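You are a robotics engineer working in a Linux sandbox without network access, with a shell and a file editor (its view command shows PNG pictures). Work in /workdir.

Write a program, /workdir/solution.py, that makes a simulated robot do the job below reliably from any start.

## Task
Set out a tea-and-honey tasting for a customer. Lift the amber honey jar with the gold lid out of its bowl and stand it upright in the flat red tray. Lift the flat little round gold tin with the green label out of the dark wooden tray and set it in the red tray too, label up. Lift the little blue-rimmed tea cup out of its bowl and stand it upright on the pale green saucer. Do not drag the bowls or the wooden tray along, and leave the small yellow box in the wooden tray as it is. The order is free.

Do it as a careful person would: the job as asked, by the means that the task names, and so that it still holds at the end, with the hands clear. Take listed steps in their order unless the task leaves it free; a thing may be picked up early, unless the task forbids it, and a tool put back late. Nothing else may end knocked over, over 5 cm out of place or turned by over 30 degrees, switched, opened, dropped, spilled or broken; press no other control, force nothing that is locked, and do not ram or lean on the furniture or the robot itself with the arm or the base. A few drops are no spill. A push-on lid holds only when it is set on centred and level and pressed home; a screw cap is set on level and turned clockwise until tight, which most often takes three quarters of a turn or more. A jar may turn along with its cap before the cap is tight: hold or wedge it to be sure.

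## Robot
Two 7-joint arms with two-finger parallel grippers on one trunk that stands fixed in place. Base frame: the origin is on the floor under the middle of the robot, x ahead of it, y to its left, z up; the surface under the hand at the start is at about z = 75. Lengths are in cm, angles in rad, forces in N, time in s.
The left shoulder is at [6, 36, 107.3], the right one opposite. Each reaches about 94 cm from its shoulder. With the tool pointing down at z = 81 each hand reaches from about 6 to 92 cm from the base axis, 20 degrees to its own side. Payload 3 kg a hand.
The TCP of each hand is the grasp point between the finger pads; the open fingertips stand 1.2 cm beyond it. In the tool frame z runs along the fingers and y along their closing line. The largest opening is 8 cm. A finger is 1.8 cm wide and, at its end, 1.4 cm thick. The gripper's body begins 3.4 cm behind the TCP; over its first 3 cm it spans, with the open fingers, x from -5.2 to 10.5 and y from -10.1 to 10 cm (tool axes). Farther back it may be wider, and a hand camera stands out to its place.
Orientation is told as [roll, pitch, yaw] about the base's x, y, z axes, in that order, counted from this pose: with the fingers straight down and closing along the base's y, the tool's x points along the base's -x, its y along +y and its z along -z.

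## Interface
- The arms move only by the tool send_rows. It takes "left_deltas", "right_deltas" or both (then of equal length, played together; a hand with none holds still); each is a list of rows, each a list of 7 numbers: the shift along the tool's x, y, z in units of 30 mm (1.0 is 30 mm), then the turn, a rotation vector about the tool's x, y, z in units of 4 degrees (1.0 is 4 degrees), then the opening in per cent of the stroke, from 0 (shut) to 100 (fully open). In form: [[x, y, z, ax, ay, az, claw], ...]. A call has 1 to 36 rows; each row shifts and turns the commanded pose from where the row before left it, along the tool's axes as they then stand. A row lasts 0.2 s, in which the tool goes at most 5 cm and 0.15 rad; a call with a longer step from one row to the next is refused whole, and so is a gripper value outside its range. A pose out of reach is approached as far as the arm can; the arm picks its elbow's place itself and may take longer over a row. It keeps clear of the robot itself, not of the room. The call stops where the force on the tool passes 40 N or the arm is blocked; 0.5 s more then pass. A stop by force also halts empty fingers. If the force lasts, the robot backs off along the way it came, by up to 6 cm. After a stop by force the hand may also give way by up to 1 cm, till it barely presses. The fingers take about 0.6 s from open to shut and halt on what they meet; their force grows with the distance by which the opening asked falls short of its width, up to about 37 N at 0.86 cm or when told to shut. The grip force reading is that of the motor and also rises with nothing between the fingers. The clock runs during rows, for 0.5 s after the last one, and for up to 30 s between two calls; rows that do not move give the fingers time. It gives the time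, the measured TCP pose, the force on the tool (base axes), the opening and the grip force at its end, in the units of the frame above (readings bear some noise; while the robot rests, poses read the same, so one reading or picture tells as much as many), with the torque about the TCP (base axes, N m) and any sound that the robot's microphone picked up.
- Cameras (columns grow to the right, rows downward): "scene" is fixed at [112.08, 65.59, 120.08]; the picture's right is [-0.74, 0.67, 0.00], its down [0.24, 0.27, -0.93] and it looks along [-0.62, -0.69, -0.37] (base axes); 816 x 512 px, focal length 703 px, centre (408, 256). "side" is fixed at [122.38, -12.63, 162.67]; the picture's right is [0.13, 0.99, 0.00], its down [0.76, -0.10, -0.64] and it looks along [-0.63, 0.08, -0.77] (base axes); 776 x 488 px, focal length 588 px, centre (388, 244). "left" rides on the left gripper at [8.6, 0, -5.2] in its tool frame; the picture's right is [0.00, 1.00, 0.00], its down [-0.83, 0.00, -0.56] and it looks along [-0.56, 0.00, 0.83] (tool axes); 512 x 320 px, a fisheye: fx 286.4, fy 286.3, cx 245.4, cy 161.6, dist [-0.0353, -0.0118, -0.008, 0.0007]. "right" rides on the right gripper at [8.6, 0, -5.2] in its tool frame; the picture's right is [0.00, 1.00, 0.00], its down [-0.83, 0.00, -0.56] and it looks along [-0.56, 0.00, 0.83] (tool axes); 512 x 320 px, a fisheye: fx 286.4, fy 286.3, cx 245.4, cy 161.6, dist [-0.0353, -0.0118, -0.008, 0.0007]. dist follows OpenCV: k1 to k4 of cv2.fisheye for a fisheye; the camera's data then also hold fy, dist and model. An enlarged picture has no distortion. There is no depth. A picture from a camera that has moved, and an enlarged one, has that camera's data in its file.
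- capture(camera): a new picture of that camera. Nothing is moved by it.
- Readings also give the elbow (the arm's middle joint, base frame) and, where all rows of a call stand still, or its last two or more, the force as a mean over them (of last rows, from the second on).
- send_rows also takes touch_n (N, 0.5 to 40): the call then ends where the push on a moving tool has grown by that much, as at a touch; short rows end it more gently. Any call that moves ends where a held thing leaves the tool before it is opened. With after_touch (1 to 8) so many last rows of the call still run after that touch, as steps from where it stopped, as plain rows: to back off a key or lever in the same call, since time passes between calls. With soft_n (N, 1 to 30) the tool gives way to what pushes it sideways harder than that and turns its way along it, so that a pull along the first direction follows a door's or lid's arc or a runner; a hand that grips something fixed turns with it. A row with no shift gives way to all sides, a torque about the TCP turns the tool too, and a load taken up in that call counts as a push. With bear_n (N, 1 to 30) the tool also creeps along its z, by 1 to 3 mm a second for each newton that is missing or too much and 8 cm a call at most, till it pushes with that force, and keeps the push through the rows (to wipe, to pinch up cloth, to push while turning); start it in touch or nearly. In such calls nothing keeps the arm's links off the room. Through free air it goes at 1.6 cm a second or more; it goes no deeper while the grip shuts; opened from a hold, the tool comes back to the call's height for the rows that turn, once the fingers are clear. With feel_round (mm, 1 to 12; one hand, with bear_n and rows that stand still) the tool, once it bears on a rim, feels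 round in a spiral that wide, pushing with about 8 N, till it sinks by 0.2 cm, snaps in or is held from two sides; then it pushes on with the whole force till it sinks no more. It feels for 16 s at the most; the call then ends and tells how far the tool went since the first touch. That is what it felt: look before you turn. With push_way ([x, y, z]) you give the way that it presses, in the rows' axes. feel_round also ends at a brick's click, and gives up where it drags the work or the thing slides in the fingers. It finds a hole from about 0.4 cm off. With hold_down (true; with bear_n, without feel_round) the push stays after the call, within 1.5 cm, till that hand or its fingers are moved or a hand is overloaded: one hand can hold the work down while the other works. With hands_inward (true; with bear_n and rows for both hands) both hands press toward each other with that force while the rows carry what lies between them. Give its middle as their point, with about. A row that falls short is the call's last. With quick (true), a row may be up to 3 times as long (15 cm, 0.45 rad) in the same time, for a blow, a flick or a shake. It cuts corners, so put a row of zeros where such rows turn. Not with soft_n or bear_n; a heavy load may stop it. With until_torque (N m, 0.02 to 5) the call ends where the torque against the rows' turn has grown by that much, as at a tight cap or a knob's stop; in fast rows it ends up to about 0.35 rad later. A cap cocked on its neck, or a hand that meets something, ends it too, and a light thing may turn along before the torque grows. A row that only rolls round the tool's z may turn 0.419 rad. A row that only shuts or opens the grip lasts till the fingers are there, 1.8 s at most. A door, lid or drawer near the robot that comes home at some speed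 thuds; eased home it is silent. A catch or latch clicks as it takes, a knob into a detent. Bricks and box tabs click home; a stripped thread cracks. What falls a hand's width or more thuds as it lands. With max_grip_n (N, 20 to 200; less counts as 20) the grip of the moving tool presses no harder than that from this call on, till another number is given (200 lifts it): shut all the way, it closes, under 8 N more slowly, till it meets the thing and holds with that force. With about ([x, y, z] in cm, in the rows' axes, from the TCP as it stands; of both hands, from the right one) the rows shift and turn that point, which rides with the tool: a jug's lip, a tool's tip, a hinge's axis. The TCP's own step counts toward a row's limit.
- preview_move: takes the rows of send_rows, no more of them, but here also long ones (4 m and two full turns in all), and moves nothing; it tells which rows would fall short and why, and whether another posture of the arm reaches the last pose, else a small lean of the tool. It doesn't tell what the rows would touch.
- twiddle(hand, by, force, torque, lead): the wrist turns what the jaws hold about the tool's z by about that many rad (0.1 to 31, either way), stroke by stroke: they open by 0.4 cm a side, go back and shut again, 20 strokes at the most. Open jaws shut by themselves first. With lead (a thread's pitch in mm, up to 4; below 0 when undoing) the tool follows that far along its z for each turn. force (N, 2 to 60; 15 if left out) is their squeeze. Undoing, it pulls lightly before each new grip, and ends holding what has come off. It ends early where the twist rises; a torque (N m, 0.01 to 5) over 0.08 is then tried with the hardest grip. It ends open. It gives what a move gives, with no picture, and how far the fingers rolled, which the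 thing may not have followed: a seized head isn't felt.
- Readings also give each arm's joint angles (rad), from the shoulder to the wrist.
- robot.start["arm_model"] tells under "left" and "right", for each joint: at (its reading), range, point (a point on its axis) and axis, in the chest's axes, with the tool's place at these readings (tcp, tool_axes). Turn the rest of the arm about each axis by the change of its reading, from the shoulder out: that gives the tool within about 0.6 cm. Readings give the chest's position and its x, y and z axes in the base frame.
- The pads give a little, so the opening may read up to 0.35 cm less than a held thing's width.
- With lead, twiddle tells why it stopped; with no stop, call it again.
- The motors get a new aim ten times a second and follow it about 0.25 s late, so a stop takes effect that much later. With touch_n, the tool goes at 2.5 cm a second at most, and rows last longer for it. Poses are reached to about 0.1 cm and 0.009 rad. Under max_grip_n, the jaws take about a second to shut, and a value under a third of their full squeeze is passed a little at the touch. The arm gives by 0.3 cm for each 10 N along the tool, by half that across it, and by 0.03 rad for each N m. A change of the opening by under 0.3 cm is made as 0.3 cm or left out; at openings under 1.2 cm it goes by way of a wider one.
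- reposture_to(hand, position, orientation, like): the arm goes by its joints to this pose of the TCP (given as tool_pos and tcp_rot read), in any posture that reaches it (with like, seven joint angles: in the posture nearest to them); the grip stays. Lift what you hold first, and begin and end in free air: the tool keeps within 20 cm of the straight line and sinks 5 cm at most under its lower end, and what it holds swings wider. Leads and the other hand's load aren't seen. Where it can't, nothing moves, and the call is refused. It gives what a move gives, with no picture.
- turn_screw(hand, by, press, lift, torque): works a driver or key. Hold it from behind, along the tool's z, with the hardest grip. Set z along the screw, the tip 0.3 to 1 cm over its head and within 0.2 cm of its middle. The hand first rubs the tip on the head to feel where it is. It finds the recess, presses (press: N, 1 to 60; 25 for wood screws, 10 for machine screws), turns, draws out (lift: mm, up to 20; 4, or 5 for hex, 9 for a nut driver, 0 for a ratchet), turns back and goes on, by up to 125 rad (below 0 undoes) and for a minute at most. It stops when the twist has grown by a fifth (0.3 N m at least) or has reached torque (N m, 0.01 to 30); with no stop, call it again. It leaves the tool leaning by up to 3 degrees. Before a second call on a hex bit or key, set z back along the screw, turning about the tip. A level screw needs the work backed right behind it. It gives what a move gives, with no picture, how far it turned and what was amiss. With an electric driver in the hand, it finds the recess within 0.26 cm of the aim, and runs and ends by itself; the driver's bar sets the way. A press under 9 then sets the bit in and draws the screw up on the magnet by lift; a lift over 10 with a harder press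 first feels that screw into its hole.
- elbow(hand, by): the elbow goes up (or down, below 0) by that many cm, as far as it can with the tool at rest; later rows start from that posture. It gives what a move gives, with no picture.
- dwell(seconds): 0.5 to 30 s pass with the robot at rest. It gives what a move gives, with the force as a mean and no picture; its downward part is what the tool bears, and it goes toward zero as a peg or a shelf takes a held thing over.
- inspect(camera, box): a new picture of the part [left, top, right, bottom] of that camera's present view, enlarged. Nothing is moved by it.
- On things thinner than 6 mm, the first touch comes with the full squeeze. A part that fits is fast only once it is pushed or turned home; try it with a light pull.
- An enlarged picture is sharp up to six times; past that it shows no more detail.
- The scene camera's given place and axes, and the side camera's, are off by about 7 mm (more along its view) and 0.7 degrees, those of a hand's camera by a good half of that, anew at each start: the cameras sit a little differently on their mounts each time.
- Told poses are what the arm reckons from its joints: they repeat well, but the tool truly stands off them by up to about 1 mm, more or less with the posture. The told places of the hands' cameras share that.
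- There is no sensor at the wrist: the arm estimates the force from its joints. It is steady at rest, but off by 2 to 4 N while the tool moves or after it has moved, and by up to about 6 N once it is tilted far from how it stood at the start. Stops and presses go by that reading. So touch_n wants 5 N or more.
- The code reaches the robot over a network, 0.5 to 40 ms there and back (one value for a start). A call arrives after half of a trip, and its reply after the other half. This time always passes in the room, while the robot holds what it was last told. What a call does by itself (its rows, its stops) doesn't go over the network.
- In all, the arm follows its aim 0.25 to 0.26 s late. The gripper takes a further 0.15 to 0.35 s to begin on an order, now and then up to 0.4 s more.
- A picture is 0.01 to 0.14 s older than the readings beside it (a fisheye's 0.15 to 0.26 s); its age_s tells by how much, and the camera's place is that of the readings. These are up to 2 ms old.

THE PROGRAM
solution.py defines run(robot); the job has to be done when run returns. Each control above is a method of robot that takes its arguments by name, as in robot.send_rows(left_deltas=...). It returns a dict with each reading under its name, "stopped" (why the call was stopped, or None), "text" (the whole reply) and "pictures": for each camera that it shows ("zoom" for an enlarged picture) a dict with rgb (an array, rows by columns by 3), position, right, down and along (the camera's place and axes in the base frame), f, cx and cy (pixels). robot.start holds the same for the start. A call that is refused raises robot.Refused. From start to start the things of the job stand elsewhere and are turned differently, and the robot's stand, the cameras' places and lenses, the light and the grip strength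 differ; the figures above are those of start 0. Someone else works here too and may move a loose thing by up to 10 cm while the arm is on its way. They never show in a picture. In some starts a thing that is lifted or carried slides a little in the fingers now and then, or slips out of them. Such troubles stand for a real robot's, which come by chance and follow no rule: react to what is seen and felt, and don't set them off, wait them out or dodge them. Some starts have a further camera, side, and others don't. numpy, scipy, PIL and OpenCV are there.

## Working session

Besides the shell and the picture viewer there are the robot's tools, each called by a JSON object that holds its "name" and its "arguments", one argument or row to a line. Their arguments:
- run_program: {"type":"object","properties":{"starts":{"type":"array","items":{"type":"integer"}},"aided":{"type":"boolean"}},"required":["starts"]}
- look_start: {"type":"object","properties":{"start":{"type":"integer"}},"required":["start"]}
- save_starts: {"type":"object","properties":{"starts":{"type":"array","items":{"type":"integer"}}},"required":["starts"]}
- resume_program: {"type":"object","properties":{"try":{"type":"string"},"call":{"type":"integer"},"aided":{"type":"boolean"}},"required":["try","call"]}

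Start 0 reads:
time_s: 0.0
left_tool_pos: [59.09, 25.47, 101.35]
left_tcp_rot: [-0.002, 0.0, -0.002]
left_force: [0.0, 0.0, 0.0]
left_ft_torque: [0.0, 0.0, 0.0]
left_width: 8.0
left_grasp_force: 0.0
left_joint angles: [0.113, 0.044, 0.084, 2.171, -0.003, 0.927, 0.195]
left_elbow: [15.49, 34.2, 138.48]
right_tool_pos: [58.87, -23.71, 107.21]
right_tcp_rot: [-0.002, 0.0, 0.0]
right_force: [0.0, 0.0, 0.0]
right_ft_torque: [0.0, 0.0, 0.0]
right_width: 8.0
right_grasp_force: 0.1
right_joint angles: [0.148, -0.014, 0.08, 2.082, 0.0, 1.073, 0.229]
right_elbow: [13.59, -34.2, 139.0]
chest position: [0.0, -0.0, 107.3]
chest axes: [[1.0, -0.0002, 0.0], [0.0002, 1.0, 0.0], [0.0, 0.0, 1.0]]
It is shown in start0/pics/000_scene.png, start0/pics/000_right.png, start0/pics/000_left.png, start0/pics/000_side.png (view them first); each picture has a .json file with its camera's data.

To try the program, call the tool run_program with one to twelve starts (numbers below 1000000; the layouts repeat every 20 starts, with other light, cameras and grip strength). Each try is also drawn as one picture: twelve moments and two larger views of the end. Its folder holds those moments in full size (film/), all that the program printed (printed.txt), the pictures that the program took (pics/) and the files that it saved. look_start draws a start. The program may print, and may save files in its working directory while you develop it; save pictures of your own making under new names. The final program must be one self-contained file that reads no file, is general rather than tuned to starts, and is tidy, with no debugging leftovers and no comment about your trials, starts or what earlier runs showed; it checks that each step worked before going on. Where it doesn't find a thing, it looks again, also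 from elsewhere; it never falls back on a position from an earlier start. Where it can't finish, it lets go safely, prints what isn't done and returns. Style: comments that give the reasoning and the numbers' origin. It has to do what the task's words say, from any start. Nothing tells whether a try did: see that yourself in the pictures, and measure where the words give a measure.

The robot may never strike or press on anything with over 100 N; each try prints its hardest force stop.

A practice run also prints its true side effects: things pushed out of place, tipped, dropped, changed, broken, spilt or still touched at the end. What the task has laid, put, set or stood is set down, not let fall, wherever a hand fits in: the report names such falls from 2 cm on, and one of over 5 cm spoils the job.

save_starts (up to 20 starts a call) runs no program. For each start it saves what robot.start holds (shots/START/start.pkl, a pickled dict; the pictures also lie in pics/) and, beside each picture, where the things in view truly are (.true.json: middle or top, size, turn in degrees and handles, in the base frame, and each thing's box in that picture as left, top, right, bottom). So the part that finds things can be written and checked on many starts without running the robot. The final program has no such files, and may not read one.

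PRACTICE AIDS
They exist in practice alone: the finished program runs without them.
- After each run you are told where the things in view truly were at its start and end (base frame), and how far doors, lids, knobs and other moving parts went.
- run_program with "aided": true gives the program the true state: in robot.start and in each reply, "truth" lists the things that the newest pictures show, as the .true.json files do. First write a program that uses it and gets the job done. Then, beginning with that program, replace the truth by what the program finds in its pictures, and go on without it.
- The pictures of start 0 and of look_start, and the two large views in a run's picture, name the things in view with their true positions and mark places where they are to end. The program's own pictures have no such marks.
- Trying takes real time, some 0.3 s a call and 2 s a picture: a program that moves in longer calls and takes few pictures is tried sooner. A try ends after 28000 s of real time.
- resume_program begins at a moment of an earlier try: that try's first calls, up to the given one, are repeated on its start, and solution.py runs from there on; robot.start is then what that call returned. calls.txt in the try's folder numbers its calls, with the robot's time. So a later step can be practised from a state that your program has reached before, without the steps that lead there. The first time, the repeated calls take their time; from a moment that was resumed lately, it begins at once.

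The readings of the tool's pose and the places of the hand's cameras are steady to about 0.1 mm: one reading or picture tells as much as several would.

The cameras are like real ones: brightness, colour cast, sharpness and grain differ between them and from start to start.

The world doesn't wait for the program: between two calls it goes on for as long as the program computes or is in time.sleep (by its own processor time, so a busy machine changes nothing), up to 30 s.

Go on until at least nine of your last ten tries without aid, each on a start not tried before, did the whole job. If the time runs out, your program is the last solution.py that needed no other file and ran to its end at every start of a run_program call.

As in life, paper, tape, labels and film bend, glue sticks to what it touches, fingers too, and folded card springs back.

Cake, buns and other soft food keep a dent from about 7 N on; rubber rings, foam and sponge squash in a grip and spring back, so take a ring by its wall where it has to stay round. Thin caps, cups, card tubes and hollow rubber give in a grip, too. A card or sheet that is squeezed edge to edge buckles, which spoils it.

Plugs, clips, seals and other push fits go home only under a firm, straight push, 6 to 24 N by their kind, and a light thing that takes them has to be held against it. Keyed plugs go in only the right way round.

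```bash
cd /workdir; ls -laR . | head -50; cat start0/pics/*.json; nproc; python3 -c "import cv2, numpy, scipy; print(cv2.__version__, numpy.__version__, scipy.__version__)"; pip list 2>/dev/null
```

```text
.:
total 16
drwxr-xr-x  4 agent agent 4096 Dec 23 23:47 .
drwxr-xr-x 22 root  root  4096 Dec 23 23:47 ..
drwxr-xr-x  2 agent agent 4096 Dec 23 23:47 pics
drwxr-xr-x  3 agent agent 4096 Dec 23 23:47 start0

./pics:
total 8
drwxr-xr-x 2 agent agent 4096 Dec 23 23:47 .
drwxr-xr-x 4 agent agent 4096 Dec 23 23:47 ..

./start0:
total 12
drwxr-xr-x 3 agent agent 4096 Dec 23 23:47 .
drwxr-xr-x 4 agent agent 4096 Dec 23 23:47 ..
drwxr-xr-x 2 agent agent 4096 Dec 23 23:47 pics

./start0/pics:
total 1776
drwxr-xr-x 2 agent agent   4096 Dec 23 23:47 .
drwxr-xr-x 3 agent agent   4096 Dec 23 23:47 ..
-rw-r--r-- 1 agent agent    270 Jan  1  1970 000_left.json
-rw-r--r-- 1 agent agent 274680 Jan  1  1970 000_left.png
-rw-r--r-- 1 agent agent    272 Jan  1  1970 000_right.json
-rw-r--r-- 1 agent agent 233888 Jan  1  1970 000_right.png
-rw-r--r-- 1 agent agent    196 Jan  1  1970 000_scene.json
-rw-r--r-- 1 agent agent 706585 Jan  1  1970 000_scene.png
-rw-r--r-- 1 agent agent    196 Jan  1  1970 000_side.json
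-rw-r--r-- 1 agent agent 567237 Jan  1  1970 000_side.png
{"position": [50.43, 25.46, 106.61], "right": [0.0015, 1.0, -0.0007], "down": [0.827, -0.0009, 0.5621], "along": [0.5621, -0.0015, -0.827], "f": 286.4, "cx": 245.4, "cy": 161.6, "fy": 286.3, "dist": [-0.0353, -0.0118, -0.008, 0.0007], "model": "fisheye", "age_s": 0.188}{"position": [50.19, -23.61, 112.34], "right": [-0.0016, 1.0, -0.0004], "down": [0.8275, 0.0015, 0.5614], "along": [0.5614, 0.0006, -0.8275], "f": 286.4, "cx": 245.4, "cy": 161.6, "fy": 286.3, "dist": [-0.0353, -0.0118, -0.008, 0.0007], "model": "fisheye", "age_s": 0.217}{"position": [112.08, 65.59, 120.08], "right": [-0.7436, 0.6686, 0.0], "down": [0.245, 0.2725, -0.9304], "along": [-0.6221, -0.6919, -0.3665], "f": 703.4, "cx": 408.0, "cy": 256.0, "age_s": 0.066}{"position": [122.38, -12.63, 162.67], "right": [0.1298, 0.9915, 0.0], "down": [0.763, -0.0998, -0.6387], "along": [-0.6333, 0.0829, -0.7695], "f": 587.5, "cx": 388.0, "cy": 244.0, "age_s": 0.102}2
4.12.0 2.3.5 1.16.1
```

View /workdir/start0/pics/000_scene.png

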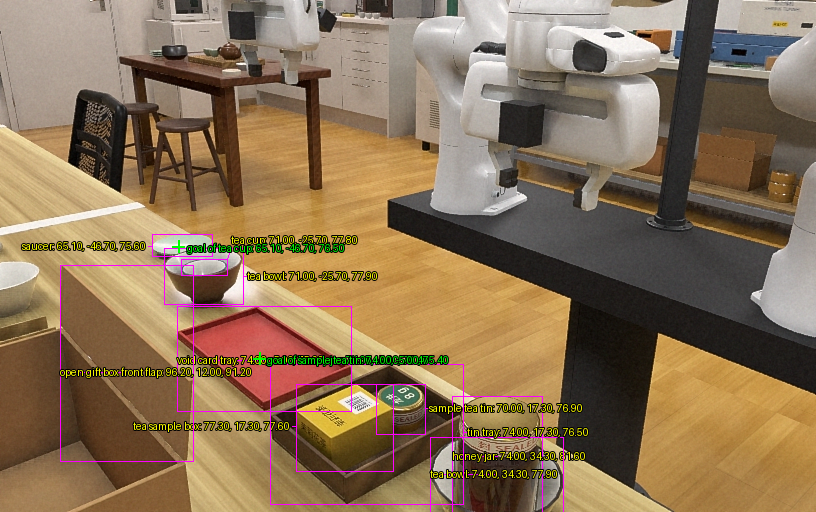

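View /workdir/start0/pics/000_side.png

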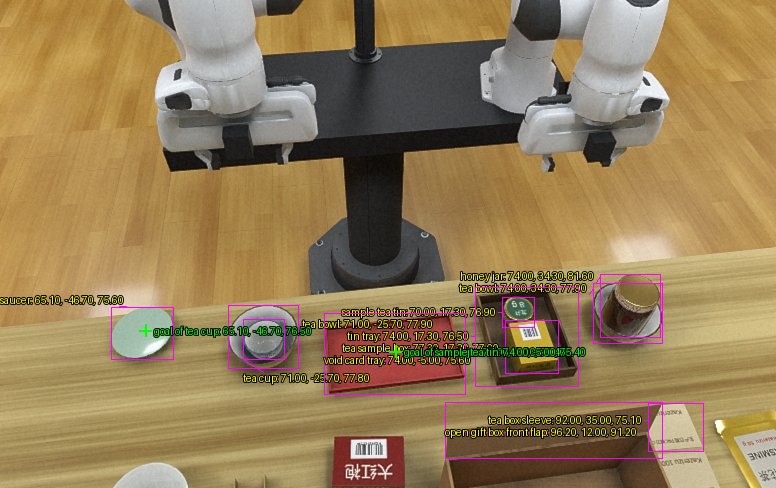

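View /workdir/start0/pics/000_left.png

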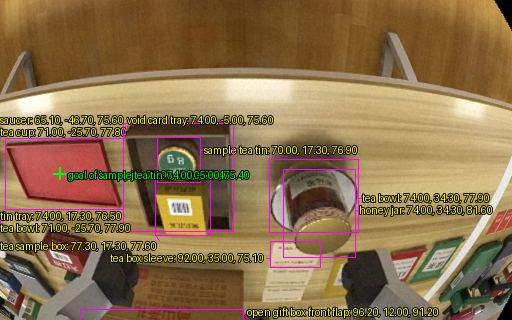

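View /workdir/start0/pics/000_right.png

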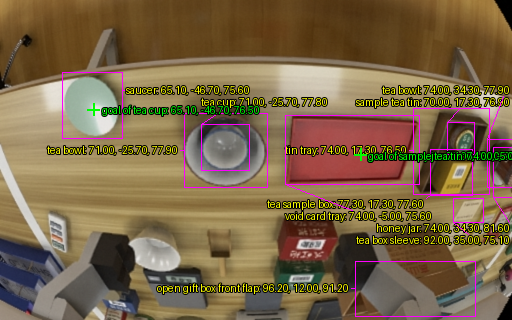

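{"name": "save_starts", "arguments": {
  "starts": [0,1,2,3,4,5,6,7,8,9,10,11,12,13,14,15,16,17,18,19]
}}

```text
shots/0: start.pkl, pics/000_scene.true.json, pics/000_right.true.json, pics/000_left.true.json, pics/000_side.true.json
shots/1: start.pkl, pics/000_scene.true.json, pics/000_right.true.json, pics/000_left.true.json, pics/000_side.true.json
shots/2: start.pkl, pics/000_scene.true.json, pics/000_right.true.json, pics/000_left.true.json, pics/000_side.true.json
shots/3: start.pkl, pics/000_scene.true.json, pics/000_right.true.json, pics/000_left.true.json, pics/000_side.true.json
shots/4: start.pkl, pics/000_scene.true.json, pics/000_right.true.json, pics/000_left.true.json, pics/000_side.true.json
shots/5: start.pkl, pics/000_scene.true.json, pics/000_right.true.json, pics/000_left.true.json, pics/000_side.true.json
shots/6: start.pkl, pics/000_scene.true.json, pics/000_right.true.json, pics/000_left.true.json, pics/000_side.true.json
shots/7: start.pkl, pics/000_scene.true.json, pics/000_right.true.json, pics/000_left.true.json, pics/000_side.true.json
shots/8: start.pkl, pics/000_scene.true.json, pics/000_right.true.json, pics/000_left.true.json, pics/000_side.true.json
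shots/9: start.pkl, pics/000_scene.true.json, pics/000_right.true.json, pics/000_left.true.json, pics/000_side.true.json
shots/10: start.pkl, pics/000_scene.true.json, pics/000_right.true.json, pics/000_left.true.json, pics/000_side.true.json
shots/11: start.pkl, pics/000_scene.true.json, pics/000_right.true.json, pics/000_left.true.json, pics/000_side.true.json
shots/12: start.pkl, pics/000_scene.true.json, pics/000_right.true.json, pics/000_left.true.json, pics/000_side.true.json
shots/13: start.pkl, pics/000_scene.true.json, pics/000_right.true.json, pics/000_left.true.json, pics/000_side.true.json
shots/14: start.pkl, pics/000_scene.true.json, pics/000_right.true.json, pics/000_left.true.json, pics/000_side.true.json
shots/15: start.pkl, pics/000_scene.true.json, pics/000_right.true.json, pics/000_left.true.json, pics/000_side.true.json
shots/16: start.pkl, pics/000_scene.true.json, pics/000_right.true.json, pics/000_left.true.json, pics/000_side.true.json
shots/17: start.pkl, pics/000_scene.true.json, pics/000_right.true.json, pics/000_left.true.json, pics/000_side.true.json
shots/18: start.pkl, pics/000_scene.true.json, pics/000_right.true.json, pics/000_left.true.json, pics/000_side.true.json
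shots/19: start.pkl, pics/000_scene.true.json, pics/000_right.true.json, pics/000_left.true.json, pics/000_side.true.json
```

```bash
cd /workdir; ls shots/0 shots/0/pics; cat shots/0/pics/000_side.true.json; echo; python3 -c "
import pickle
d=pickle.load(open('shots/0/start.pkl','rb'))
for k,v in d.items():
    if k=='pictures':
        for c,p in v.items(): print(c,{a:(b if a!='rgb' else b.shape) for a,b in p.items()})
    else: print(k,v)
"; python3 --version; python3 -c "
import pkgutil; print([m.name for m in pkgutil.iter_modules() if not m.name.startswith('_')][-60:])"; free -g; which gcc g++ cc
```

```text
shots/0:
pics
start.pkl

shots/0/pics:
000_left.json
000_left.png
000_left.true.json
000_right.json
000_right.png
000_right.true.json
000_scene.json
000_scene.png
000_scene.true.json
000_side.json
000_side.png
000_side.true.json
{"time_s": 0.0, "things": [{"name": "honey jar", "centre": [74.0, 34.3, 81.6], "size": [7.2, 7.2, 9.5], "yaw": -90.0, "tilt": 0, "foot_top_z": [76.9, 86.4], "box": [600, 274, 660, 337]}, {"name": "void card tray bed", "top": [74.0, -5.0, 75.4], "size": [20.8, 10.8], "yaw": -90.0}, {"name": "sample tea tin", "centre": [70.0, 17.3, 76.9], "size": [5.2, 5.2, 3.0], "yaw": -90.0, "tilt": 0, "foot_top_z": [75.4, 78.4], "box": [502, 297, 534, 327]}, {"name": "tea cup", "centre": [71.0, -25.7, 77.8], "size": [6.6, 6.6, 4.3], "yaw": -90.0, "tilt": 0, "foot_top_z": [75.7, 80.0], "box": [243, 319, 284, 359]}, {"name": "saucer", "centre": [65.1, -46.7, 75.6], "size": [10.0, 10.0, 1.2], "yaw": 57.0, "tilt": 0, "foot_top_z": [75.0, 76.2], "box": [111, 307, 173, 359]}, {"name": "tea sample box", "centre": [77.3, 17.3, 77.6], "size": [6.0, 7.5, 4.5], "yaw": -90.0, "tilt": 0, "foot_top_z": [75.4, 79.9], "box": [505, 320, 558, 373]}, {"name": "tea bowl",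 "centre": [74.0, 34.3, 77.9], "size": [11.2, 11.2, 5.9], "yaw": -90.0, "tilt": 0, "foot_top_z": [75.0, 80.9], "box": [593, 283, 662, 343]}, {"name": "tin tray", "centre": [74.0, 17.3, 76.5], "size": [13.0, 16.0, 3.0], "yaw": -90.0, "tilt": 0, "foot_top_z": [75.0, 78.0], "box": [475, 287, 578, 386]}, {"name": "tea bowl", "centre": [71.0, -25.7, 77.9], "size": [11.2, 11.2, 5.9], "yaw": -90.0, "tilt": 0, "foot_top_z": [75.0, 80.9], "box": [228, 305, 298, 368]}, {"name": "void card tray", "centre": [74.0, -5.0, 75.6], "size": [22.0, 12.0, 1.2], "yaw": -90.0, "tilt": 0, "foot_top_z": [75.0, 76.2], "box": [324, 313, 465, 394]}, {"name": "open gift box front flap", "centre": [96.2, 12.0, 91.2], "handles": [[95.8, 12.0, 93.5]], "moves": "turns", "axis": [0.0, -1.0, 0.0], "pivot": [96.8, 12.0, 88.2], "now": 100.0, "shut_open": [0.0, 170.0], "box": [445, 402, 662, 458]}, {"name": "tea box sleeve", "centre": [92.0, 35.0, 75.1], "size": [9.0, 7.0, 0.1], "yaw": -92.0, "tilt": 0, "foot_top_z": [75.0, 75.1], "box": [648, 403, 703, 451]}]}
stopped None
text time_s: 0.0
left_tool_pos: [59.09, 25.47, 101.35]
left_tcp_rot: [-0.002, 0.0, -0.002]
left_force: [0.0, 0.0, 0.0]
left_ft_torque: [0.0, 0.0, 0.0]
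left_width: 8.0
left_grasp_force: 0.0
left_joint angles: [0.113, 0.044, 0.084, 2.171, -0.003, 0.927, 0.195]
left_elbow: [15.49, 34.2, 138.48]
right_tool_pos: [58.87, -23.71, 107.21]
right_tcp_rot: [-0.002, 0.0, 0.0]
right_force: [0.0, 0.0, 0.0]
right_ft_torque: [0.0, 0.0, 0.0]
right_width: 8.0
right_grasp_force: 0.1
right_joint angles: [0.148, -0.014, 0.08, 2.082, 0.0, 1.073, 0.229]
right_elbow: [13.59, -34.2, 139.0]
chest position: [0.0, -0.0, 107.3]
chest axes: [[1.0, -0.0002, 0.0], [0.0002, 1.0, 0.0], [0.0, 0.0, 1.0]]
time_s 0.0
left_tool_pos [59.09, 25.47, 101.35]
left_tcp_rot [-0.002, 0.0, -0.002]
left_force [0.0, 0.0, 0.0]
left_ft_torque [0.0, 0.0, 0.0]
left_width 8.0
left_grasp_force 0.0
left_joint angles [0.113, 0.044, 0.084, 2.171, -0.003, 0.927, 0.195]
left_elbow [15.49, 34.2, 138.48]
right_tool_pos [58.87, -23.71, 107.21]
right_tcp_rot [-0.002, 0.0, 0.0]
right_force [0.0, 0.0, 0.0]
right_ft_torque [0.0, 0.0, 0.0]
right_width 8.0
right_grasp_force 0.1
right_joint angles [0.148, -0.014, 0.08, 2.082, 0.0, 1.073, 0.229]
right_elbow [13.59, -34.2, 139.0]
chest position [0.0, -0.0, 107.3]
chest axes [[1.0, -0.0002, 0.0], [0.0002, 1.0, 0.0], [0.0, 0.0, 1.0]]
scene {'position': array([112.08,  65.59, 120.08]), 'right': array([-0.7436,  0.6686,  0.    ]), 'down': array([ 0.245 ,  0.2725, -0.9304]), 'along': array([-0.6221, -0.6919, -0.3665]), 'f': 703.4, 'cx': 408.0, 'cy': 256.0, 'age_s': 0.066, 'rgb': (512, 816, 3)}
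right {'position': array([ 50.19, -23.61, 112.34]), 'right': array([-1.6e-03,  1.0e+00, -4.0e-04]), 'down': array([0.8275, 0.0015, 0.5614]), 'along': array([ 5.614e-01,  6.000e-04, -8.275e-01]), 'f': 286.4, 'cx': 245.4, 'cy': 161.6, 'fy': 286.3, 'dist': array([-0.0353, -0.0118, -0.008 ,  0.0007]), 'model': 'fisheye', 'age_s': 0.217, 'rgb': (320, 512, 3)}
left {'position': array([ 50.43,  25.46, 106.61]), 'right': array([ 1.5e-03,  1.0e+00, -7.0e-04]), 'down': array([ 0.827 , -0.0009,  0.5621]), 'along': array([ 0.5621, -0.0015, -0.827 ]), 'f': 286.4, 'cx': 245.4, 'cy': 161.6, 'fy': 286.3, 'dist': array([-0.0353, -0.0118, -0.008 ,  0.0007]), 'model': 'fisheye', 'age_s': 0.188, 'rgb': (320, 512, 3)}
side {'position': array([122.38, -12.63, 162.67]), 'right': array([0.1298, 0.9915, 0.    ]), 'down': array([ 0.763 , -0.0998, -0.6387]), 'along': array([-0.6333,  0.0829, -0.7695]), 'f': 587.5, 'cx': 388.0, 'cy': 244.0, 'age_s': 0.102, 'rgb': (488, 776, 3)}
arm_model {'left': {'at': [0.11275, 0.04433, 0.08308, 2.17032, -0.00262, 0.92607, 0.19513], 'range': [[-2.86234, 2.86234], [-1.72788, 1.72788], [-2.86234, 2.86234], [0.10472, 3.03687], [-2.86234, 2.86234], [-0.57596, 3.12414], [-3.64774, 2.07694]], 'point': [[6.0, 36.0, 0.0], [6.0, 36.0, 0.0], [7.39, 35.84, 31.57], [15.48, 34.24, 31.2], [50.45, 27.24, 14.76], [50.45, 27.24, 14.76], [59.09, 25.5, 4.06]], 'axis': [[0.0, 0.0, -1.0], [0.1125, 0.9937, 0.0], [-0.0441, 0.005, -0.999], [0.1945, 0.9809, -0.0037], [-0.7842, 0.1577, 0.6002], [0.1961, 0.9806, -0.0016], [-0.0006, 0.0017, 1.0]], 'slides': [False, False, False, False, False, False, False], 'tcp': [59.09, 25.48, -5.94], 'tool_axes': [[-1.0, 0.0023, -0.0006], [0.0023, 1.0, -0.0017], [0.0006, -0.0017, -1.0]]}, 'right': {'at': [0.14923, -0.01326, 0.07959, 2.082, -0.00052, 1.0739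, 0.22846], 'range': [[-2.86234, 2.86234], [-1.72788, 1.72788], [-2.86234, 2.86234], [0.10472, 3.03687], [-2.86234, 2.86234], [-0.57596, 3.12414], [-3.64774, 2.07694]], 'point': [[6.0, -36.0, 0.0], [6.0, -36.0, 0.0], [5.58, -36.06, 31.6], [13.62, -34.19, 31.71], [50.32, -25.66, 20.62], [50.32, -25.66, 20.62], [58.88, -23.68, 9.91]], 'axis': [[0.0, 0.0, 1.0], [-0.1486, 0.9889, 0.0], [-0.0132, -0.002, 0.9999], [-0.2268, 0.9739, -0.0011], [0.8558, 0.1988, -0.4776], [-0.227, 0.9739, -0.0015], [-0.0007, -0.0017, -1.0]], 'slides': [False, False, False, False, False, False, False], 'tcp': [58.87, -23.69, -0.09], 'tool_axes': [[-1.0, -0.0005, 0.0007], [-0.0005, 1.0, -0.0017], [-0.0007, -0.0017, -1.0]]}}
Python 3.13.15
['this', 'threading', 'timeit', 'tkinter', 'token', 'tokenize', 'tomllib', 'trace', 'traceback', 'tracemalloc', 'tty', 'turtle', 'turtledemo', 'types', 'typing', 'unittest', 'urllib', 'uuid', 'venv', 'warnings', 'wave', 'weakref', 'webbrowser', 'wsgiref', 'xml', 'xmlrpc', 'zipapp', 'zipfile', 'zipimport', 'zoneinfo', 'array', 'binascii', 'cmath', 'fcntl', 'grp', 'math', 'mmap', 'pyexpat', 'readline', 'resource', 'select', 'syslog', 'termios', 'unicodedata', 'xxlimited', 'xxlimited_35', 'xxsubtype', 'zlib', 'OpenGL', 'PIL', 'absl', 'etils', 'fsspec', 'glfw', 'importlib_resources', 'mujoco', 'numpy', 'scipy', 'typing_extensions', 'zipp']
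               total        used        free      shared  buff/cache   available
Mem:               3           0           3           0           0           3
Swap:              0           0           0which: no gcc in (/usr/local/sbin:/usr/local/bin:/usr/sbin:/usr/bin:/sbin:/bin)
which: no g++ in (/usr/local/sbin:/usr/local/bin:/usr/sbin:/usr/bin:/sbin:/bin)
which: no cc in (/usr/local/sbin:/usr/local/bin:/usr/sbin:/usr/bin:/sbin:/bin)
```

```bash
cd /workdir; mkdir -p dev; cat > dev/common.py <<'E'
import json, pickle, numpy as np, glob
def start(i): return pickle.load(open(f'/workdir/shots/{i}/start.pkl','rb'))
def truth(i):
    out={}
    for f in glob.glob(f'/workdir/shots/{i}/pics/*.true.json'):
        for t in json.load(open(f))['things']:
            key=(t['name'],tuple(t.get('centre',t.get('top'))))
            out[key]=t
    return list(out.values())
E
python3 -c "
import sys; sys.path.insert(0,'dev')
from common import *
for i in range(20):
    s=start(i); print('==',i,s['left_tool_pos'],s['left_tcp_rot'],s['right_tool_pos'],s['right_tcp_rot'],list(s['pictures']),s['chest position'], s['pictures']['scene']['position'])
    for t in sorted(truth(i),key=lambda t:t['name']):
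        print('   ',t['name'],t.get('centre',t.get('top')),t.get('size'),t.get('yaw'),t.get('tilt'),t.get('foot_top_z'))
"
```

```text
== 0 [59.09, 25.47, 101.35] [-0.002, 0.0, -0.002] [58.87, -23.71, 107.21] [-0.002, 0.0, 0.0] ['scene', 'right', 'left', 'side'] [0.0, -0.0, 107.3] [112.08  65.59 120.08]
    honey jar [74.0, 34.3, 81.6] [7.2, 7.2, 9.5] -90.0 0 [76.9, 86.4]
    open gift box front flap [96.2, 12.0, 91.2] None None None None
    sample tea tin [70.0, 17.3, 76.9] [5.2, 5.2, 3.0] -90.0 0 [75.4, 78.4]
    saucer [65.1, -46.7, 75.6] [10.0, 10.0, 1.2] 57.0 0 [75.0, 76.2]
    tea bowl [74.0, 34.3, 77.9] [11.2, 11.2, 5.9] -90.0 0 [75.0, 80.9]
    tea bowl [71.0, -25.7, 77.9] [11.2, 11.2, 5.9] -90.0 0 [75.0, 80.9]
    tea box sleeve [92.0, 35.0, 75.1] [9.0, 7.0, 0.1] -92.0 0 [75.0, 75.1]
    tea cup [71.0, -25.7, 77.8] [6.6, 6.6, 4.3] -90.0 0 [75.7, 80.0]
    tea sample box [77.3, 17.3, 77.6] [6.0, 7.5, 4.5] -90.0 0 [75.4, 79.9]
    tin tray [74.0, 17.3, 76.5] [13.0, 16.0, 3.0] -90.0 0 [75.0, 78.0]
    void card tray [74.0, -5.0, 75.6] [22.0, 12.0, 1.2] -90.0 0 [75.0, 76.2]
    void card tray bed [74.0, -5.0, 75.4] [20.8, 10.8] -90.0 None None
== 1 [50.03, 14.94, 106.95] [0.0, 0.0, 0.0] [59.08, -34.64, 103.4] [0.0, 0.0, 0.0] ['scene', 'right', 'left', 'side'] [-0.01, -0.0, 107.28] [ 74.93  85.02 124.35]
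    honey jar [74.0, 39.3, 81.6] [7.2, 7.2, 9.5] -90.0 0 [76.9, 86.4]
    sample tea tin [70.0, 22.3, 76.9] [5.2, 5.2, 3.0] -90.0 0 [75.4, 78.4]
    saucer [70.6, -54.7, 75.6] [10.0, 10.0, 1.2] -80.0 0 [75.0, 76.2]
    tea bowl [71.0, -20.7, 77.9] [11.2, 11.2, 5.9] -90.0 0 [75.0, 80.9]
    tea cup [71.0, -20.7, 77.8] [6.6, 6.6, 4.3] -90.0 0 [75.7, 80.0]
    tea sample box [77.3, 22.3, 77.6] [6.0, 7.5, 4.5] -90.0 0 [75.4, 79.9]
    tin tray [74.0, 22.3, 76.5] [13.0, 16.0, 3.0] -90.0 0 [75.0, 78.0]
    void card tray [74.0, 0.0, 75.6] [22.0, 12.0, 1.2] -90.0 0 [75.0, 76.2]
    void card tray bed [74.0, 0.0, 75.4] [20.8, 10.8] -90.0 None None
    weighing bowl [95.0, -36.0, 77.6] [11.0, 10.7, 5.1] -90.0 0 [75.0, 80.1]
== 2 [55.89, 25.75, 106.37] [0.0, -0.002, 0.0] [58.95, -26.93, 109.24] [0.0, 0.0, -0.002] ['scene', 'right', 'left', 'side'] [0.01, -0.0, 107.3] [106.94  81.36 124.05]
    honey jar [79.0, 39.3, 81.6] [7.2, 7.2, 9.5] -90.0 0 [76.9, 86.4]
    sample tea tin [75.0, 22.3, 76.9] [5.2, 5.2, 3.0] -90.0 0 [75.4, 78.4]
    saucer [85.6, -53.8, 75.6] [10.0, 10.0, 1.2] -169.0 0 [75.0, 76.2]
    tea bowl [76.0, -20.7, 77.9] [11.2, 11.2, 5.9] -90.0 0 [75.0, 80.9]
    tea bowl [79.0, 39.3, 77.9] [11.2, 11.2, 5.9] -90.0 0 [75.0, 80.9]
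    tea cup [76.0, -20.7, 77.8] [6.6, 6.6, 4.3] -90.0 0 [75.7, 80.0]
    tea sample box [82.3, 22.3, 77.6] [6.0, 7.5, 4.5] -90.0 0 [75.4, 79.9]
    tin tray [79.0, 22.3, 76.5] [13.0, 16.0, 3.0] -90.0 0 [75.0, 78.0]
    void card tray bed [79.0, 0.0, 75.4] [20.8, 10.8] -90.0 None None
== 3 [45.33, 73.15, 99.67] [0.0, 0.0, 0.0] [55.93, -27.01, 102.57] [0.0, 0.002, -0.002] ['scene', 'right', 'left', 'side'] [0.01, 0.01, 107.29] [102.64 -83.73 122.4 ]
    honey jar [79.0, 39.3, 81.6] [7.2, 7.2, 9.5] -90.0 0 [76.9, 86.4]
    sample tea tin [75.0, 22.3, 76.9] [5.2, 5.2, 3.0] -90.0 0 [75.4, 78.4]
    saucer [87.9, -37.4, 75.6] [10.0, 10.0, 1.2] -3.0 0 [75.0, 76.2]
    tea bowl [76.0, -20.7, 77.9] [11.2, 11.2, 5.9] -90.0 0 [75.0, 80.9]
    tea cup [76.0, -20.7, 77.8] [6.6, 6.6, 4.3] -90.0 0 [75.7, 80.0]
    tea sample box [82.3, 22.3, 77.6] [6.0, 7.5, 4.5] -90.0 0 [75.4, 79.9]
    void card tray [79.0, 0.0, 75.6] [22.0, 12.0, 1.2] -90.0 0 [75.0, 76.2]
    void card tray bed [79.0, 0.0, 75.4] [20.8, 10.8] -90.0 None None
== 4 [47.92, 7.48, 102.75] [0.002, 0.002, 0.0] [55.26, -37.96, 105.64] [0.0, 0.0, 0.0] ['scene', 'right', 'left', 'side'] [-0.0, 0.01, 107.3] [ 71.34  73.96 127.77]
    honey jar [74.0, 29.3, 81.6] [7.2, 7.2, 9.5] -90.0 0 [76.9, 86.4]
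    sample tea tin [70.0, 12.3, 76.9] [5.2, 5.2, 3.0] -90.0 0 [75.4, 78.4]
    saucer [69.4, -67.7, 75.6] [10.0, 10.0, 1.2] -7.0 0 [75.0, 76.2]
    tea bowl [71.0, -30.7, 77.9] [11.2, 11.2, 5.9] -90.0 0 [75.0, 80.9]
    tea bowl [74.0, 29.3, 77.9] [11.2, 11.2, 5.9] -90.0 0 [75.0, 80.9]
    tea cup [71.0, -30.7, 77.8] [6.6, 6.6, 4.3] -90.0 0 [75.7, 80.0]
    tea sample box [77.3, 12.3, 77.6] [6.0, 7.5, 4.5] -90.0 0 [75.4, 79.9]
    tin tray [74.0, 12.3, 76.5] [13.0, 16.0, 3.0] -90.0 0 [75.0, 78.0]
    void card tray [74.0, -10.0, 75.6] [22.0, 12.0, 1.2] -90.0 0 [75.0, 76.2]
    void card tray bed [74.0, -10.0, 75.4] [20.8, 10.8] -90.0 None None
== 5 [67.42, 16.18, 108.08] [0.0, 0.002, -0.003] [48.78, -32.25, 109.44] [0.002, -0.002, 0.0] ['scene', 'right', 'left', 'side'] [-0.01, 0.0, 107.29] [118.48  61.54 124.41]
    honey jar [74.0, 34.4, 81.6] [7.2, 7.2, 9.5] -90.0 0 [76.9, 86.4]
    open gift box front flap [96.2, 12.0, 91.2] None None None None
    sample tea tin [70.0, 17.3, 76.9] [5.2, 5.2, 3.0] -90.0 0 [75.4, 78.4]
    saucer [66.9, -58.4, 75.6] [10.0, 10.0, 1.2] -119.0 0 [75.0, 76.2]
    tea bowl [74.0, 34.4, 77.9] [11.2, 11.2, 5.9] -90.0 0 [75.0, 80.9]
    tea bowl [71.0, -25.6, 77.9] [11.2, 11.2, 5.9] -90.0 0 [75.0, 80.9]
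    tea cup [71.0, -25.6, 77.8] [6.6, 6.6, 4.3] -90.0 0 [75.7, 80.0]
    tea sample box [77.3, 17.3, 77.6] [6.0, 7.5, 4.5] -90.0 0 [75.4, 79.9]
    tin tray [74.0, 17.3, 76.5] [13.0, 16.0, 3.0] -90.0 0 [75.0, 78.0]
    void card tray [74.0, -5.0, 75.6] [22.0, 12.0, 1.2] -90.0 0 [75.0, 76.2]
    void card tray bed [74.0, -5.0, 75.4] [20.8, 10.8] -90.0 None None
== 6 [64.0, 26.39, 102.64] [0.0, 0.0, 0.0] [48.61, -16.62, 109.5] [0.0, 0.0, 0.0] ['scene', 'right', 'left', 'side'] [0.0, 0.01, 107.31] [ 80.98  82.66 126.42]
    honey jar [74.0, 39.3, 81.6] [7.2, 7.2, 9.5] -90.0 0 [76.9, 86.4]
    open gift box front flap [96.2, 17.0, 91.2] None None None None
    sample tea tin [70.0, 22.3, 76.9] [5.2, 5.2, 3.0] -90.0 0 [75.4, 78.4]
    saucer [66.9, -42.8, 75.6] [10.0, 10.0, 1.2] 170.0 0 [75.0, 76.2]
    tea bowl [74.0, 39.3, 77.9] [11.2, 11.2, 5.9] -90.0 0 [75.0, 80.9]
    tea bowl [71.0, -20.7, 77.9] [11.2, 11.2, 5.9] -90.0 0 [75.0, 80.9]
    tea box sleeve [92.0, 40.0, 75.1] [9.0, 7.0, 0.1] -92.0 0 [75.0, 75.1]
    tea cup [71.0, -20.7, 77.8] [6.6, 6.6, 4.3] -90.0 0 [75.7, 80.0]
    tea sample box [77.3, 22.3, 77.6] [6.0, 7.5, 4.5] -90.0 0 [75.4, 79.9]
    tin tray [74.0, 22.3, 76.5] [13.0, 16.0, 3.0] -90.0 0 [75.0, 78.0]
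    void card tray [74.0, 0.0, 75.6] [22.0, 12.0, 1.2] -90.0 0 [75.0, 76.2]
    void card tray bed [74.0, 0.0, 75.4] [20.8, 10.8] -90.0 None None
== 7 [63.37, 21.6, 101.33] [0.0, 0.0, 0.0] [50.68, -20.16, 106.91] [0.0, 0.0, 0.0] ['scene', 'right', 'left', 'side'] [0.0, 0.01, 107.3] [125.82 -93.8  118.1 ]
    honey jar [79.0, 39.3, 81.6] [7.2, 7.2, 9.5] -90.0 0 [76.9, 86.4]
    open gift box front flap [101.2, 17.0, 91.2] None None None None
    sample tea tin [75.0, 22.3, 76.9] [5.2, 5.2, 3.0] -90.0 0 [75.4, 78.4]
    saucer [82.4, -57.4, 75.6] [10.0, 10.0, 1.2] 129.0 0 [75.0, 76.2]
    tea bowl [79.0, 39.3, 77.9] [11.2, 11.2, 5.9] -90.0 0 [75.0, 80.9]
    tea bowl [76.0, -20.7, 77.9] [11.2, 11.2, 5.9] -90.0 0 [75.0, 80.9]
    tea cup [76.0, -20.7, 77.8] [6.6, 6.6, 4.3] -90.0 0 [75.7, 80.0]
    tea sample box [82.3, 22.3, 77.6] [6.0, 7.5, 4.5] -90.0 0 [75.4, 79.9]
    tin tray [79.0, 22.3, 76.5] [13.0, 16.0, 3.0] -90.0 0 [75.0, 78.0]
    void card tray [79.0, 0.0, 75.6] [22.0, 12.0, 1.2] -90.0 0 [75.0, 76.2]
    void card tray bed [79.0, 0.0, 75.4] [20.8, 10.8] -90.0 None None
== 8 [62.91, 12.11, 99.86] [0.0, 0.0, 0.0] [58.79, -30.47, 100.25] [0.0, 0.0, 0.0] ['scene', 'right', 'left', 'side'] [0.0, -0.0, 107.31] [ 91.94  72.24 123.76]
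    honey jar [74.0, 29.4, 81.6] [7.2, 7.2, 9.5] -90.0 0 [76.9, 86.4]
    open gift box front flap [96.2, 7.0, 91.2] None None None None
    sample tea tin [70.0, 12.3, 76.9] [5.2, 5.2, 3.0] -90.0 0 [75.4, 78.4]
    saucer [73.5, -52.7, 75.6] [10.0, 10.0, 1.2] 99.0 0 [75.0, 76.2]
    tea bowl [71.0, -30.6, 77.9] [11.2, 11.2, 5.9] -90.0 0 [75.0, 80.9]
    tea bowl [74.0, 29.4, 77.9] [11.2, 11.2, 5.9] -90.0 0 [75.0, 80.9]
    tea box sleeve [92.0, 30.0, 75.1] [9.0, 7.0, 0.1] -92.0 0 [75.0, 75.1]
    tea carton [93.0, -16.0, 77.5] [10.0, 7.0, 5.0] -97.0 0 [75.0, 80.0]
    tea cup [71.0, -30.6, 77.8] [6.6, 6.6, 4.3] -90.0 0 [75.7, 80.0]
    tea sample box [77.3, 12.3, 77.6] [6.0, 7.5, 4.5] -90.0 0 [75.4, 79.9]
    tin tray [74.0, 12.3, 76.5] [13.0, 16.0, 3.0] -90.0 0 [75.0, 78.0]
    void card tray [74.0, -10.0, 75.6] [22.0, 12.0, 1.2] -90.0 0 [75.0, 76.2]
    void card tray bed [74.0, -10.0, 75.4] [20.8, 10.8] -90.0 None None
== 9 [59.68, 22.57, 102.77] [0.0, 0.0, 0.0] [57.15, -23.89, 105.78] [0.0, 0.0, 0.002] ['scene', 'right', 'left', 'side'] [0.0, 0.02, 107.3] [138.43  88.16 141.68]
    honey jar [74.0, 34.3, 81.6] [7.2, 7.2, 9.5] -90.0 0 [76.9, 86.4]
    open gift box front flap [96.2, 12.0, 91.2] None None None None
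    sample tea tin [70.0, 17.3, 76.9] [5.2, 5.2, 3.0] -90.0 0 [75.4, 78.4]
    saucer [76.5, -51.4, 75.6] [10.0, 10.0, 1.2] -101.0 0 [75.0, 76.2]
    tea bowl [74.0, 34.3, 77.9] [11.2, 11.2, 5.9] -90.0 0 [75.0, 80.9]
    tea bowl [71.0, -25.7, 77.9] [11.2, 11.2, 5.9] -90.0 0 [75.0, 80.9]
    tea box sleeve [92.0, 35.0, 75.1] [9.0, 7.0, 0.1] -92.0 0 [75.0, 75.1]
    tea cup [71.0, -25.7, 77.8] [6.6, 6.6, 4.3] -90.0 0 [75.7, 80.0]
    tea sample box [77.3, 17.3, 77.6] [6.0, 7.5, 4.5] -90.0 0 [75.4, 79.9]
    tin tray [74.0, 17.3, 76.5] [13.0, 16.0, 3.0] -90.0 0 [75.0, 78.0]
    void card tray [74.0, -5.0, 75.6] [22.0, 12.0, 1.2] -90.0 0 [75.0, 76.2]
    void card tray bed [74.0, -5.0, 75.4] [20.8, 10.8] -90.0 None None
== 10 [63.63, 25.97, 101.74] [0.0, 0.0, 0.0] [46.64, -22.79, 105.0] [0.0, 0.0, 0.0] ['scene', 'right', 'left', 'side'] [0.01, -0.0, 107.29] [ 25.82  75.32 130.22]
    honey jar [74.0, 39.3, 81.6] [7.2, 7.2, 9.5] -90.0 0 [76.9, 86.4]
    open gift box front flap [96.2, 17.0, 91.2] None None None None
    sample tea tin [70.0, 22.3, 76.9] [5.2, 5.2, 3.0] -90.0 0 [75.4, 78.4]
    saucer [69.2, -49.2, 75.6] [10.0, 10.0, 1.2] -171.0 0 [75.0, 76.2]
    tea bowl [74.0, 39.3, 77.9] [11.2, 11.2, 5.9] -90.0 0 [75.0, 80.9]
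    tea bowl [71.0, -20.7, 77.9] [11.2, 11.2, 5.9] -90.0 0 [75.0, 80.9]
    tea box sleeve [92.0, 40.0, 75.1] [9.0, 7.0, 0.1] -92.0 0 [75.0, 75.1]
    tea cup [71.0, -20.7, 77.8] [6.6, 6.6, 4.3] -90.0 0 [75.7, 80.0]
    tea sample box [77.3, 22.3, 77.6] [6.0, 7.5, 4.5] -90.0 0 [75.4, 79.9]
    tin tray [74.0, 22.3, 76.5] [13.0, 16.0, 3.0] -90.0 0 [75.0, 78.0]
    void card tray [74.0, 0.0, 75.6] [22.0, 12.0, 1.2] -90.0 0 [75.0, 76.2]
    void card tray bed [74.0, 0.0, 75.4] [20.8, 10.8] -90.0 None None
== 11 [38.9, 62.08, 106.66] [0.0, 0.002, 0.0] [56.38, -25.35, 106.83] [0.0, 0.0, 0.0] ['scene', 'right', 'left', 'side'] [0.01, -0.0, 107.3] [ 142.67 -109.59  130.05]
    honey jar [74.0, 34.3, 81.6] [7.2, 7.2, 9.5] -90.0 0 [76.9, 86.4]
    sample tea tin [70.0, 17.3, 76.9] [5.2, 5.2, 3.0] -90.0 0 [75.4, 78.4]
    saucer [72.2, -50.4, 75.6] [10.0, 10.0, 1.2] -45.0 0 [75.0, 76.2]
    tea bowl [71.0, -25.7, 77.9] [11.2, 11.2, 5.9] -90.0 0 [75.0, 80.9]
    tea cup [71.0, -25.7, 77.8] [6.6, 6.6, 4.3] -90.0 0 [75.7, 80.0]
    tea sample box [77.3, 17.3, 77.6] [6.0, 7.5, 4.5] -90.0 0 [75.4, 79.9]
    void card tray [74.0, -5.0, 75.6] [22.0, 12.0, 1.2] -90.0 0 [75.0, 76.2]
    void card tray bed [74.0, -5.0, 75.4] [20.8, 10.8] -90.0 None None
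== 12 [51.27, 14.3, 107.08] [0.0, 0.0, 0.0] [55.47, -32.67, 105.48] [0.0, 0.0, -0.002] ['scene', 'right', 'left', 'side'] [0.0, -0.0, 107.29] [ 25.73  76.75 113.35]
    honey jar [74.0, 34.4, 81.6] [7.2, 7.2, 9.5] -90.0 0 [76.9, 86.4]
    sample tea tin [70.0, 17.3, 76.9] [5.2, 5.2, 3.0] -90.0 0 [75.4, 78.4]
    saucer [71.4, -60.3, 75.6] [10.0, 10.0, 1.2] -74.0 0 [75.0, 76.2]
    tea bowl [71.0, -25.6, 77.9] [11.2, 11.2, 5.9] -90.0 0 [75.0, 80.9]
    tea bowl [74.0, 34.4, 77.9] [11.2, 11.2, 5.9] -90.0 0 [75.0, 80.9]
    tea cup [71.0, -25.6, 77.8] [6.6, 6.6, 4.3] -90.0 0 [75.7, 80.0]
    tea sample box [77.3, 17.3, 77.6] [6.0, 7.5, 4.5] -90.0 0 [75.4, 79.9]
    tin tray [74.0, 17.3, 76.5] [13.0, 16.0, 3.0] -90.0 0 [75.0, 78.0]
    void card tray [74.0, -5.0, 75.6] [22.0, 12.0, 1.2] -90.0 0 [75.0, 76.2]
    void card tray bed [74.0, -5.0, 75.4] [20.8, 10.8] -90.0 None None
== 13 [62.46, 21.68, 108.56] [0.0, 0.002, -0.002] [53.81, -38.04, 98.74] [0.0, 0.0, -0.002] ['scene', 'right', 'left', 'side'] [0.0, 0.0, 107.3] [  97.84 -144.42  115.65]
    honey jar [74.0, 29.3, 81.6] [7.2, 7.2, 9.5] -90.0 0 [76.9, 86.4]
    open gift box front flap [96.2, 7.0, 91.2] None None None None
    sample tea tin [70.0, 12.3, 76.9] [5.2, 5.2, 3.0] -90.0 0 [75.4, 78.4]
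    saucer [74.5, -59.4, 75.6] [10.0, 10.0, 1.2] 35.0 0 [75.0, 76.2]
    tea bowl [71.0, -30.7, 77.9] [11.2, 11.2, 5.9] -90.0 0 [75.0, 80.9]
    tea bowl [74.0, 29.3, 77.9] [11.2, 11.2, 5.9] -90.0 0 [75.0, 80.9]
    tea cup [71.0, -30.7, 77.8] [6.6, 6.6, 4.3] -90.0 0 [75.7, 80.0]
    tea sample box [77.3, 12.3, 77.6] [6.0, 7.5, 4.5] -90.0 0 [75.4, 79.9]
    tin tray [74.0, 12.3, 76.5] [13.0, 16.0, 3.0] -90.0 0 [75.0, 78.0]
    void card tray [74.0, -10.0, 75.6] [22.0, 12.0, 1.2] -90.0 0 [75.0, 76.2]
    void card tray bed [74.0, -10.0, 75.4] [20.8, 10.8] -90.0 None None
== 14 [46.88, 71.49, 98.99] [0.002, -0.002, 0.0] [49.52, -20.4, 99.78] [0.0, 0.0, 0.0] ['scene', 'right', 'left', 'side'] [0.01, 0.01, 107.3] [ 89.77 108.51 135.23]
    honey jar [74.0, 39.4, 81.6] [7.2, 7.2, 9.5] -90.0 0 [76.9, 86.4]
    sample tea tin [70.0, 22.3, 76.9] [5.2, 5.2, 3.0] -90.0 0 [75.4, 78.4]
    saucer [76.4, -56.7, 75.6] [10.0, 10.0, 1.2] -72.0 0 [75.0, 76.2]
    tea bowl [71.0, -20.6, 77.9] [11.2, 11.2, 5.9] -90.0 0 [75.0, 80.9]
    tea cup [71.0, -20.6, 77.8] [6.6, 6.6, 4.3] -90.0 0 [75.7, 80.0]
    tea sample box [77.3, 22.3, 77.6] [6.0, 7.5, 4.5] -90.0 0 [75.4, 79.9]
    void card tray [74.0, 0.0, 75.6] [22.0, 12.0, 1.2] -90.0 0 [75.0, 76.2]
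    void card tray bed [74.0, 0.0, 75.4] [20.8, 10.8] -90.0 None None
== 15 [60.18, 25.61, 100.97] [0.0, 0.0, -0.002] [45.18, -28.03, 103.46] [0.0, 0.0, 0.0] ['scene', 'right', 'left', 'side'] [-0.01, 0.02, 107.29] [ 87.19 109.41 143.84]
    honey jar [74.0, 34.3, 81.6] [7.2, 7.2, 9.5] -90.0 0 [76.9, 86.4]
    open gift box front flap [96.2, 12.0, 91.2] None None None None
    sample tea tin [70.0, 17.3, 76.9] [5.2, 5.2, 3.0] -90.0 0 [75.4, 78.4]
    saucer [73.0, -56.9, 75.6] [10.0, 10.0, 1.2] 28.0 0 [75.0, 76.2]
    tea bowl [74.0, 34.3, 77.9] [11.2, 11.2, 5.9] -90.0 0 [75.0, 80.9]
    tea bowl [71.0, -25.7, 77.9] [11.2, 11.2, 5.9] -90.0 0 [75.0, 80.9]
    tea box sleeve [92.0, 35.0, 75.1] [9.0, 7.0, 0.1] -92.0 0 [75.0, 75.1]
    tea cup [71.0, -25.7, 77.8] [6.6, 6.6, 4.3] -90.0 0 [75.7, 80.0]
    tea sample box [77.3, 17.3, 77.6] [6.0, 7.5, 4.5] -90.0 0 [75.4, 79.9]
    tin tray [74.0, 17.3, 76.5] [13.0, 16.0, 3.0] -90.0 0 [75.0, 78.0]
    void card tray [74.0, -5.0, 75.6] [22.0, 12.0, 1.2] -90.0 0 [75.0, 76.2]
    void card tray bed [74.0, -5.0, 75.4] [20.8, 10.8] -90.0 None None
== 16 [65.4, 20.93, 105.44] [0.0, 0.0, 0.0] [48.79, -30.4, 104.26] [0.0, 0.0, 0.0] ['scene', 'right', 'left', 'side'] [-0.01, 0.02, 107.31] [  94.79 -108.44  118.89]
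    honey jar [74.0, 34.3, 81.6] [7.2, 7.2, 9.5] -90.0 0 [76.9, 86.4]
    open gift box front flap [96.2, 12.0, 91.2] None None None None
    sample tea tin [70.0, 17.3, 76.9] [5.2, 5.2, 3.0] -90.0 0 [75.4, 78.4]
    saucer [75.4, -60.6, 75.6] [10.0, 10.0, 1.2] -31.0 0 [75.0, 76.2]
    tea bowl [74.0, 34.3, 77.9] [11.2, 11.2, 5.9] -90.0 0 [75.0, 80.9]
    tea bowl [71.0, -25.7, 77.9] [11.2, 11.2, 5.9] -90.0 0 [75.0, 80.9]
    tea box sleeve [92.0, 35.0, 75.1] [9.0, 7.0, 0.1] -92.0 0 [75.0, 75.1]
    tea cup [71.0, -25.7, 77.8] [6.6, 6.6, 4.3] -90.0 0 [75.7, 80.0]
    tea sample box [77.3, 17.3, 77.6] [6.0, 7.5, 4.5] -90.0 0 [75.4, 79.9]
    tin tray [74.0, 17.3, 76.5] [13.0, 16.0, 3.0] -90.0 0 [75.0, 78.0]
    void card tray [74.0, -5.0, 75.6] [22.0, 12.0, 1.2] -90.0 0 [75.0, 76.2]
    void card tray bed [74.0, -5.0, 75.4] [20.8, 10.8] -90.0 None None
== 17 [52.54, 13.24, 102.69] [0.0, 0.0, -0.002] [61.92, -25.71, 108.18] [0.0, 0.002, 0.0] ['scene', 'right', 'left', 'side'] [0.01, 0.01, 107.31] [122.46  53.22 128.44]
    honey jar [74.0, 34.3, 81.6] [7.2, 7.2, 9.5] -90.0 0 [76.9, 86.4]
    sample tea tin [70.0, 17.3, 76.9] [5.2, 5.2, 3.0] -90.0 0 [75.4, 78.4]
    saucer [66.7, -47.8, 75.6] [10.0, 10.0, 1.2] -3.0 0 [75.0, 76.2]
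    tea bowl [71.0, -25.7, 77.9] [11.2, 11.2, 5.9] -90.0 0 [75.0, 80.9]
    tea bowl [74.0, 34.3, 77.9] [11.2, 11.2, 5.9] -90.0 0 [75.0, 80.9]
    tea cup [71.0, -25.7, 77.8] [6.6, 6.6, 4.3] -90.0 0 [75.7, 80.0]
    tea sample box [77.3, 17.3, 77.6] [6.0, 7.5, 4.5] -90.0 0 [75.4, 79.9]
    tin tray [74.0, 17.3, 76.5] [13.0, 16.0, 3.0] -90.0 0 [75.0, 78.0]
    void card tray [74.0, -5.0, 75.6] [22.0, 12.0, 1.2] -90.0 0 [75.0, 76.2]
    void card tray bed [74.0, -5.0, 75.4] [20.8, 10.8] -90.0 None None
== 18 [56.58, 18.68, 104.15] [0.0, 0.0, 0.002] [50.76, -32.0, 99.02] [-0.002, -0.004, 0.005] ['scene', 'right', 'left', 'side'] [-0.0, -0.01, 107.3] [ 96.9   76.52 122.59]
    honey jar [79.0, 34.4, 81.6] [7.2, 7.2, 9.5] -90.0 0 [76.9, 86.4]
    sample tea tin [75.0, 17.3, 76.9] [5.2, 5.2, 3.0] -90.0 0 [75.4, 78.4]
    saucer [74.1, -63.8, 75.6] [10.0, 10.0, 1.2] 9.0 0 [75.0, 76.2]
    tea bowl [76.0, -25.6, 77.9] [11.2, 11.2, 5.9] -90.0 0 [75.0, 80.9]
    tea bowl [79.0, 34.4, 77.9] [11.2, 11.2, 5.9] -90.0 0 [75.0, 80.9]
    tea cup [76.0, -25.6, 77.8] [6.6, 6.6, 4.3] -90.0 0 [75.7, 80.0]
    tea sample box [82.3, 17.3, 77.6] [6.0, 7.5, 4.5] -90.0 0 [75.4, 79.9]
    tin tray [79.0, 17.3, 76.5] [13.0, 16.0, 3.0] -90.0 0 [75.0, 78.0]
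    void card tray [79.0, -5.0, 75.6] [22.0, 12.0, 1.2] -90.0 0 [75.0, 76.2]
    void card tray bed [79.0, -5.0, 75.4] [20.8, 10.8] -90.0 None None
== 19 [64.3, 10.88, 108.71] [-0.002, 0.0, -0.002] [49.23, -31.65, 103.05] [0.0, 0.0, 0.0] ['scene', 'right', 'left', 'side'] [-0.01, 0.01, 107.31] [ 139.19 -122.28  131.19]
    honey jar [69.0, 29.3, 81.6] [7.2, 7.2, 9.5] -90.0 0 [76.9, 86.4]
    open gift box [98.0, 7.0, 81.5] [27.0, 12.5, 13.0] -90.0 0 [75.0, 88.0]
    open gift box front flap [91.2, 7.0, 91.2] None None None None
    open gift box rear flap [104.8, 7.0, 91.2] None None None None
    sample tea tin [65.0, 12.3, 76.9] [5.2, 5.2, 3.0] -90.0 0 [75.4, 78.4]
    saucer [75.0, -63.0, 75.6] [10.0, 10.0, 1.2] -78.0 0 [75.0, 76.2]
    tea bowl [66.0, -30.7, 77.9] [11.2, 11.2, 5.9] -90.0 0 [75.0, 80.9]
    tea bowl [69.0, 29.3, 77.9] [11.2, 11.2, 5.9] -90.0 0 [75.0, 80.9]
    tea box sleeve [87.0, 30.0, 75.1] [9.0, 7.0, 0.1] -92.0 0 [75.0, 75.1]
    tea cup [66.0, -30.7, 77.8] [6.6, 6.6, 4.3] -90.0 0 [75.7, 80.0]
    tea sample box [72.3, 12.3, 77.6] [6.0, 7.5, 4.5] -90.0 0 [75.4, 79.9]
    tin tray [69.0, 12.3, 76.5] [13.0, 16.0, 3.0] -90.0 0 [75.0, 78.0]
    void card tray [69.0, -10.0, 75.6] [22.0, 12.0, 1.2] -90.0 0 [75.0, 76.2]
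    void card tray bed [69.0, -10.0, 75.4] [20.8, 10.8] -90.0 None None
```

```bash
cd /workdir; python3 -c "
import sys; sys.path.insert(0,'dev')
from common import *
import cv2
for cam in ['scene','left','right','side']:
    ims=[]
    for i in range(20):
        p=start(i)['pictures'].get(cam)
        im=cv2.resize(p['rgb'],(480,300),interpolation=cv2.INTER_AREA)[:,:,::-1].copy() if p else np.zeros((300,480,3),np.uint8)
        cv2.putText(im,str(i),(5,25),0,0.9,(0,255,0),2); ims.append(im)
    cv2.imwrite(f'dev/m_{cam}.png',np.vstack([np.hstack(ims[r*4:r*4+4]) for r in range(5)]))
"
```

```text
(no output)
```

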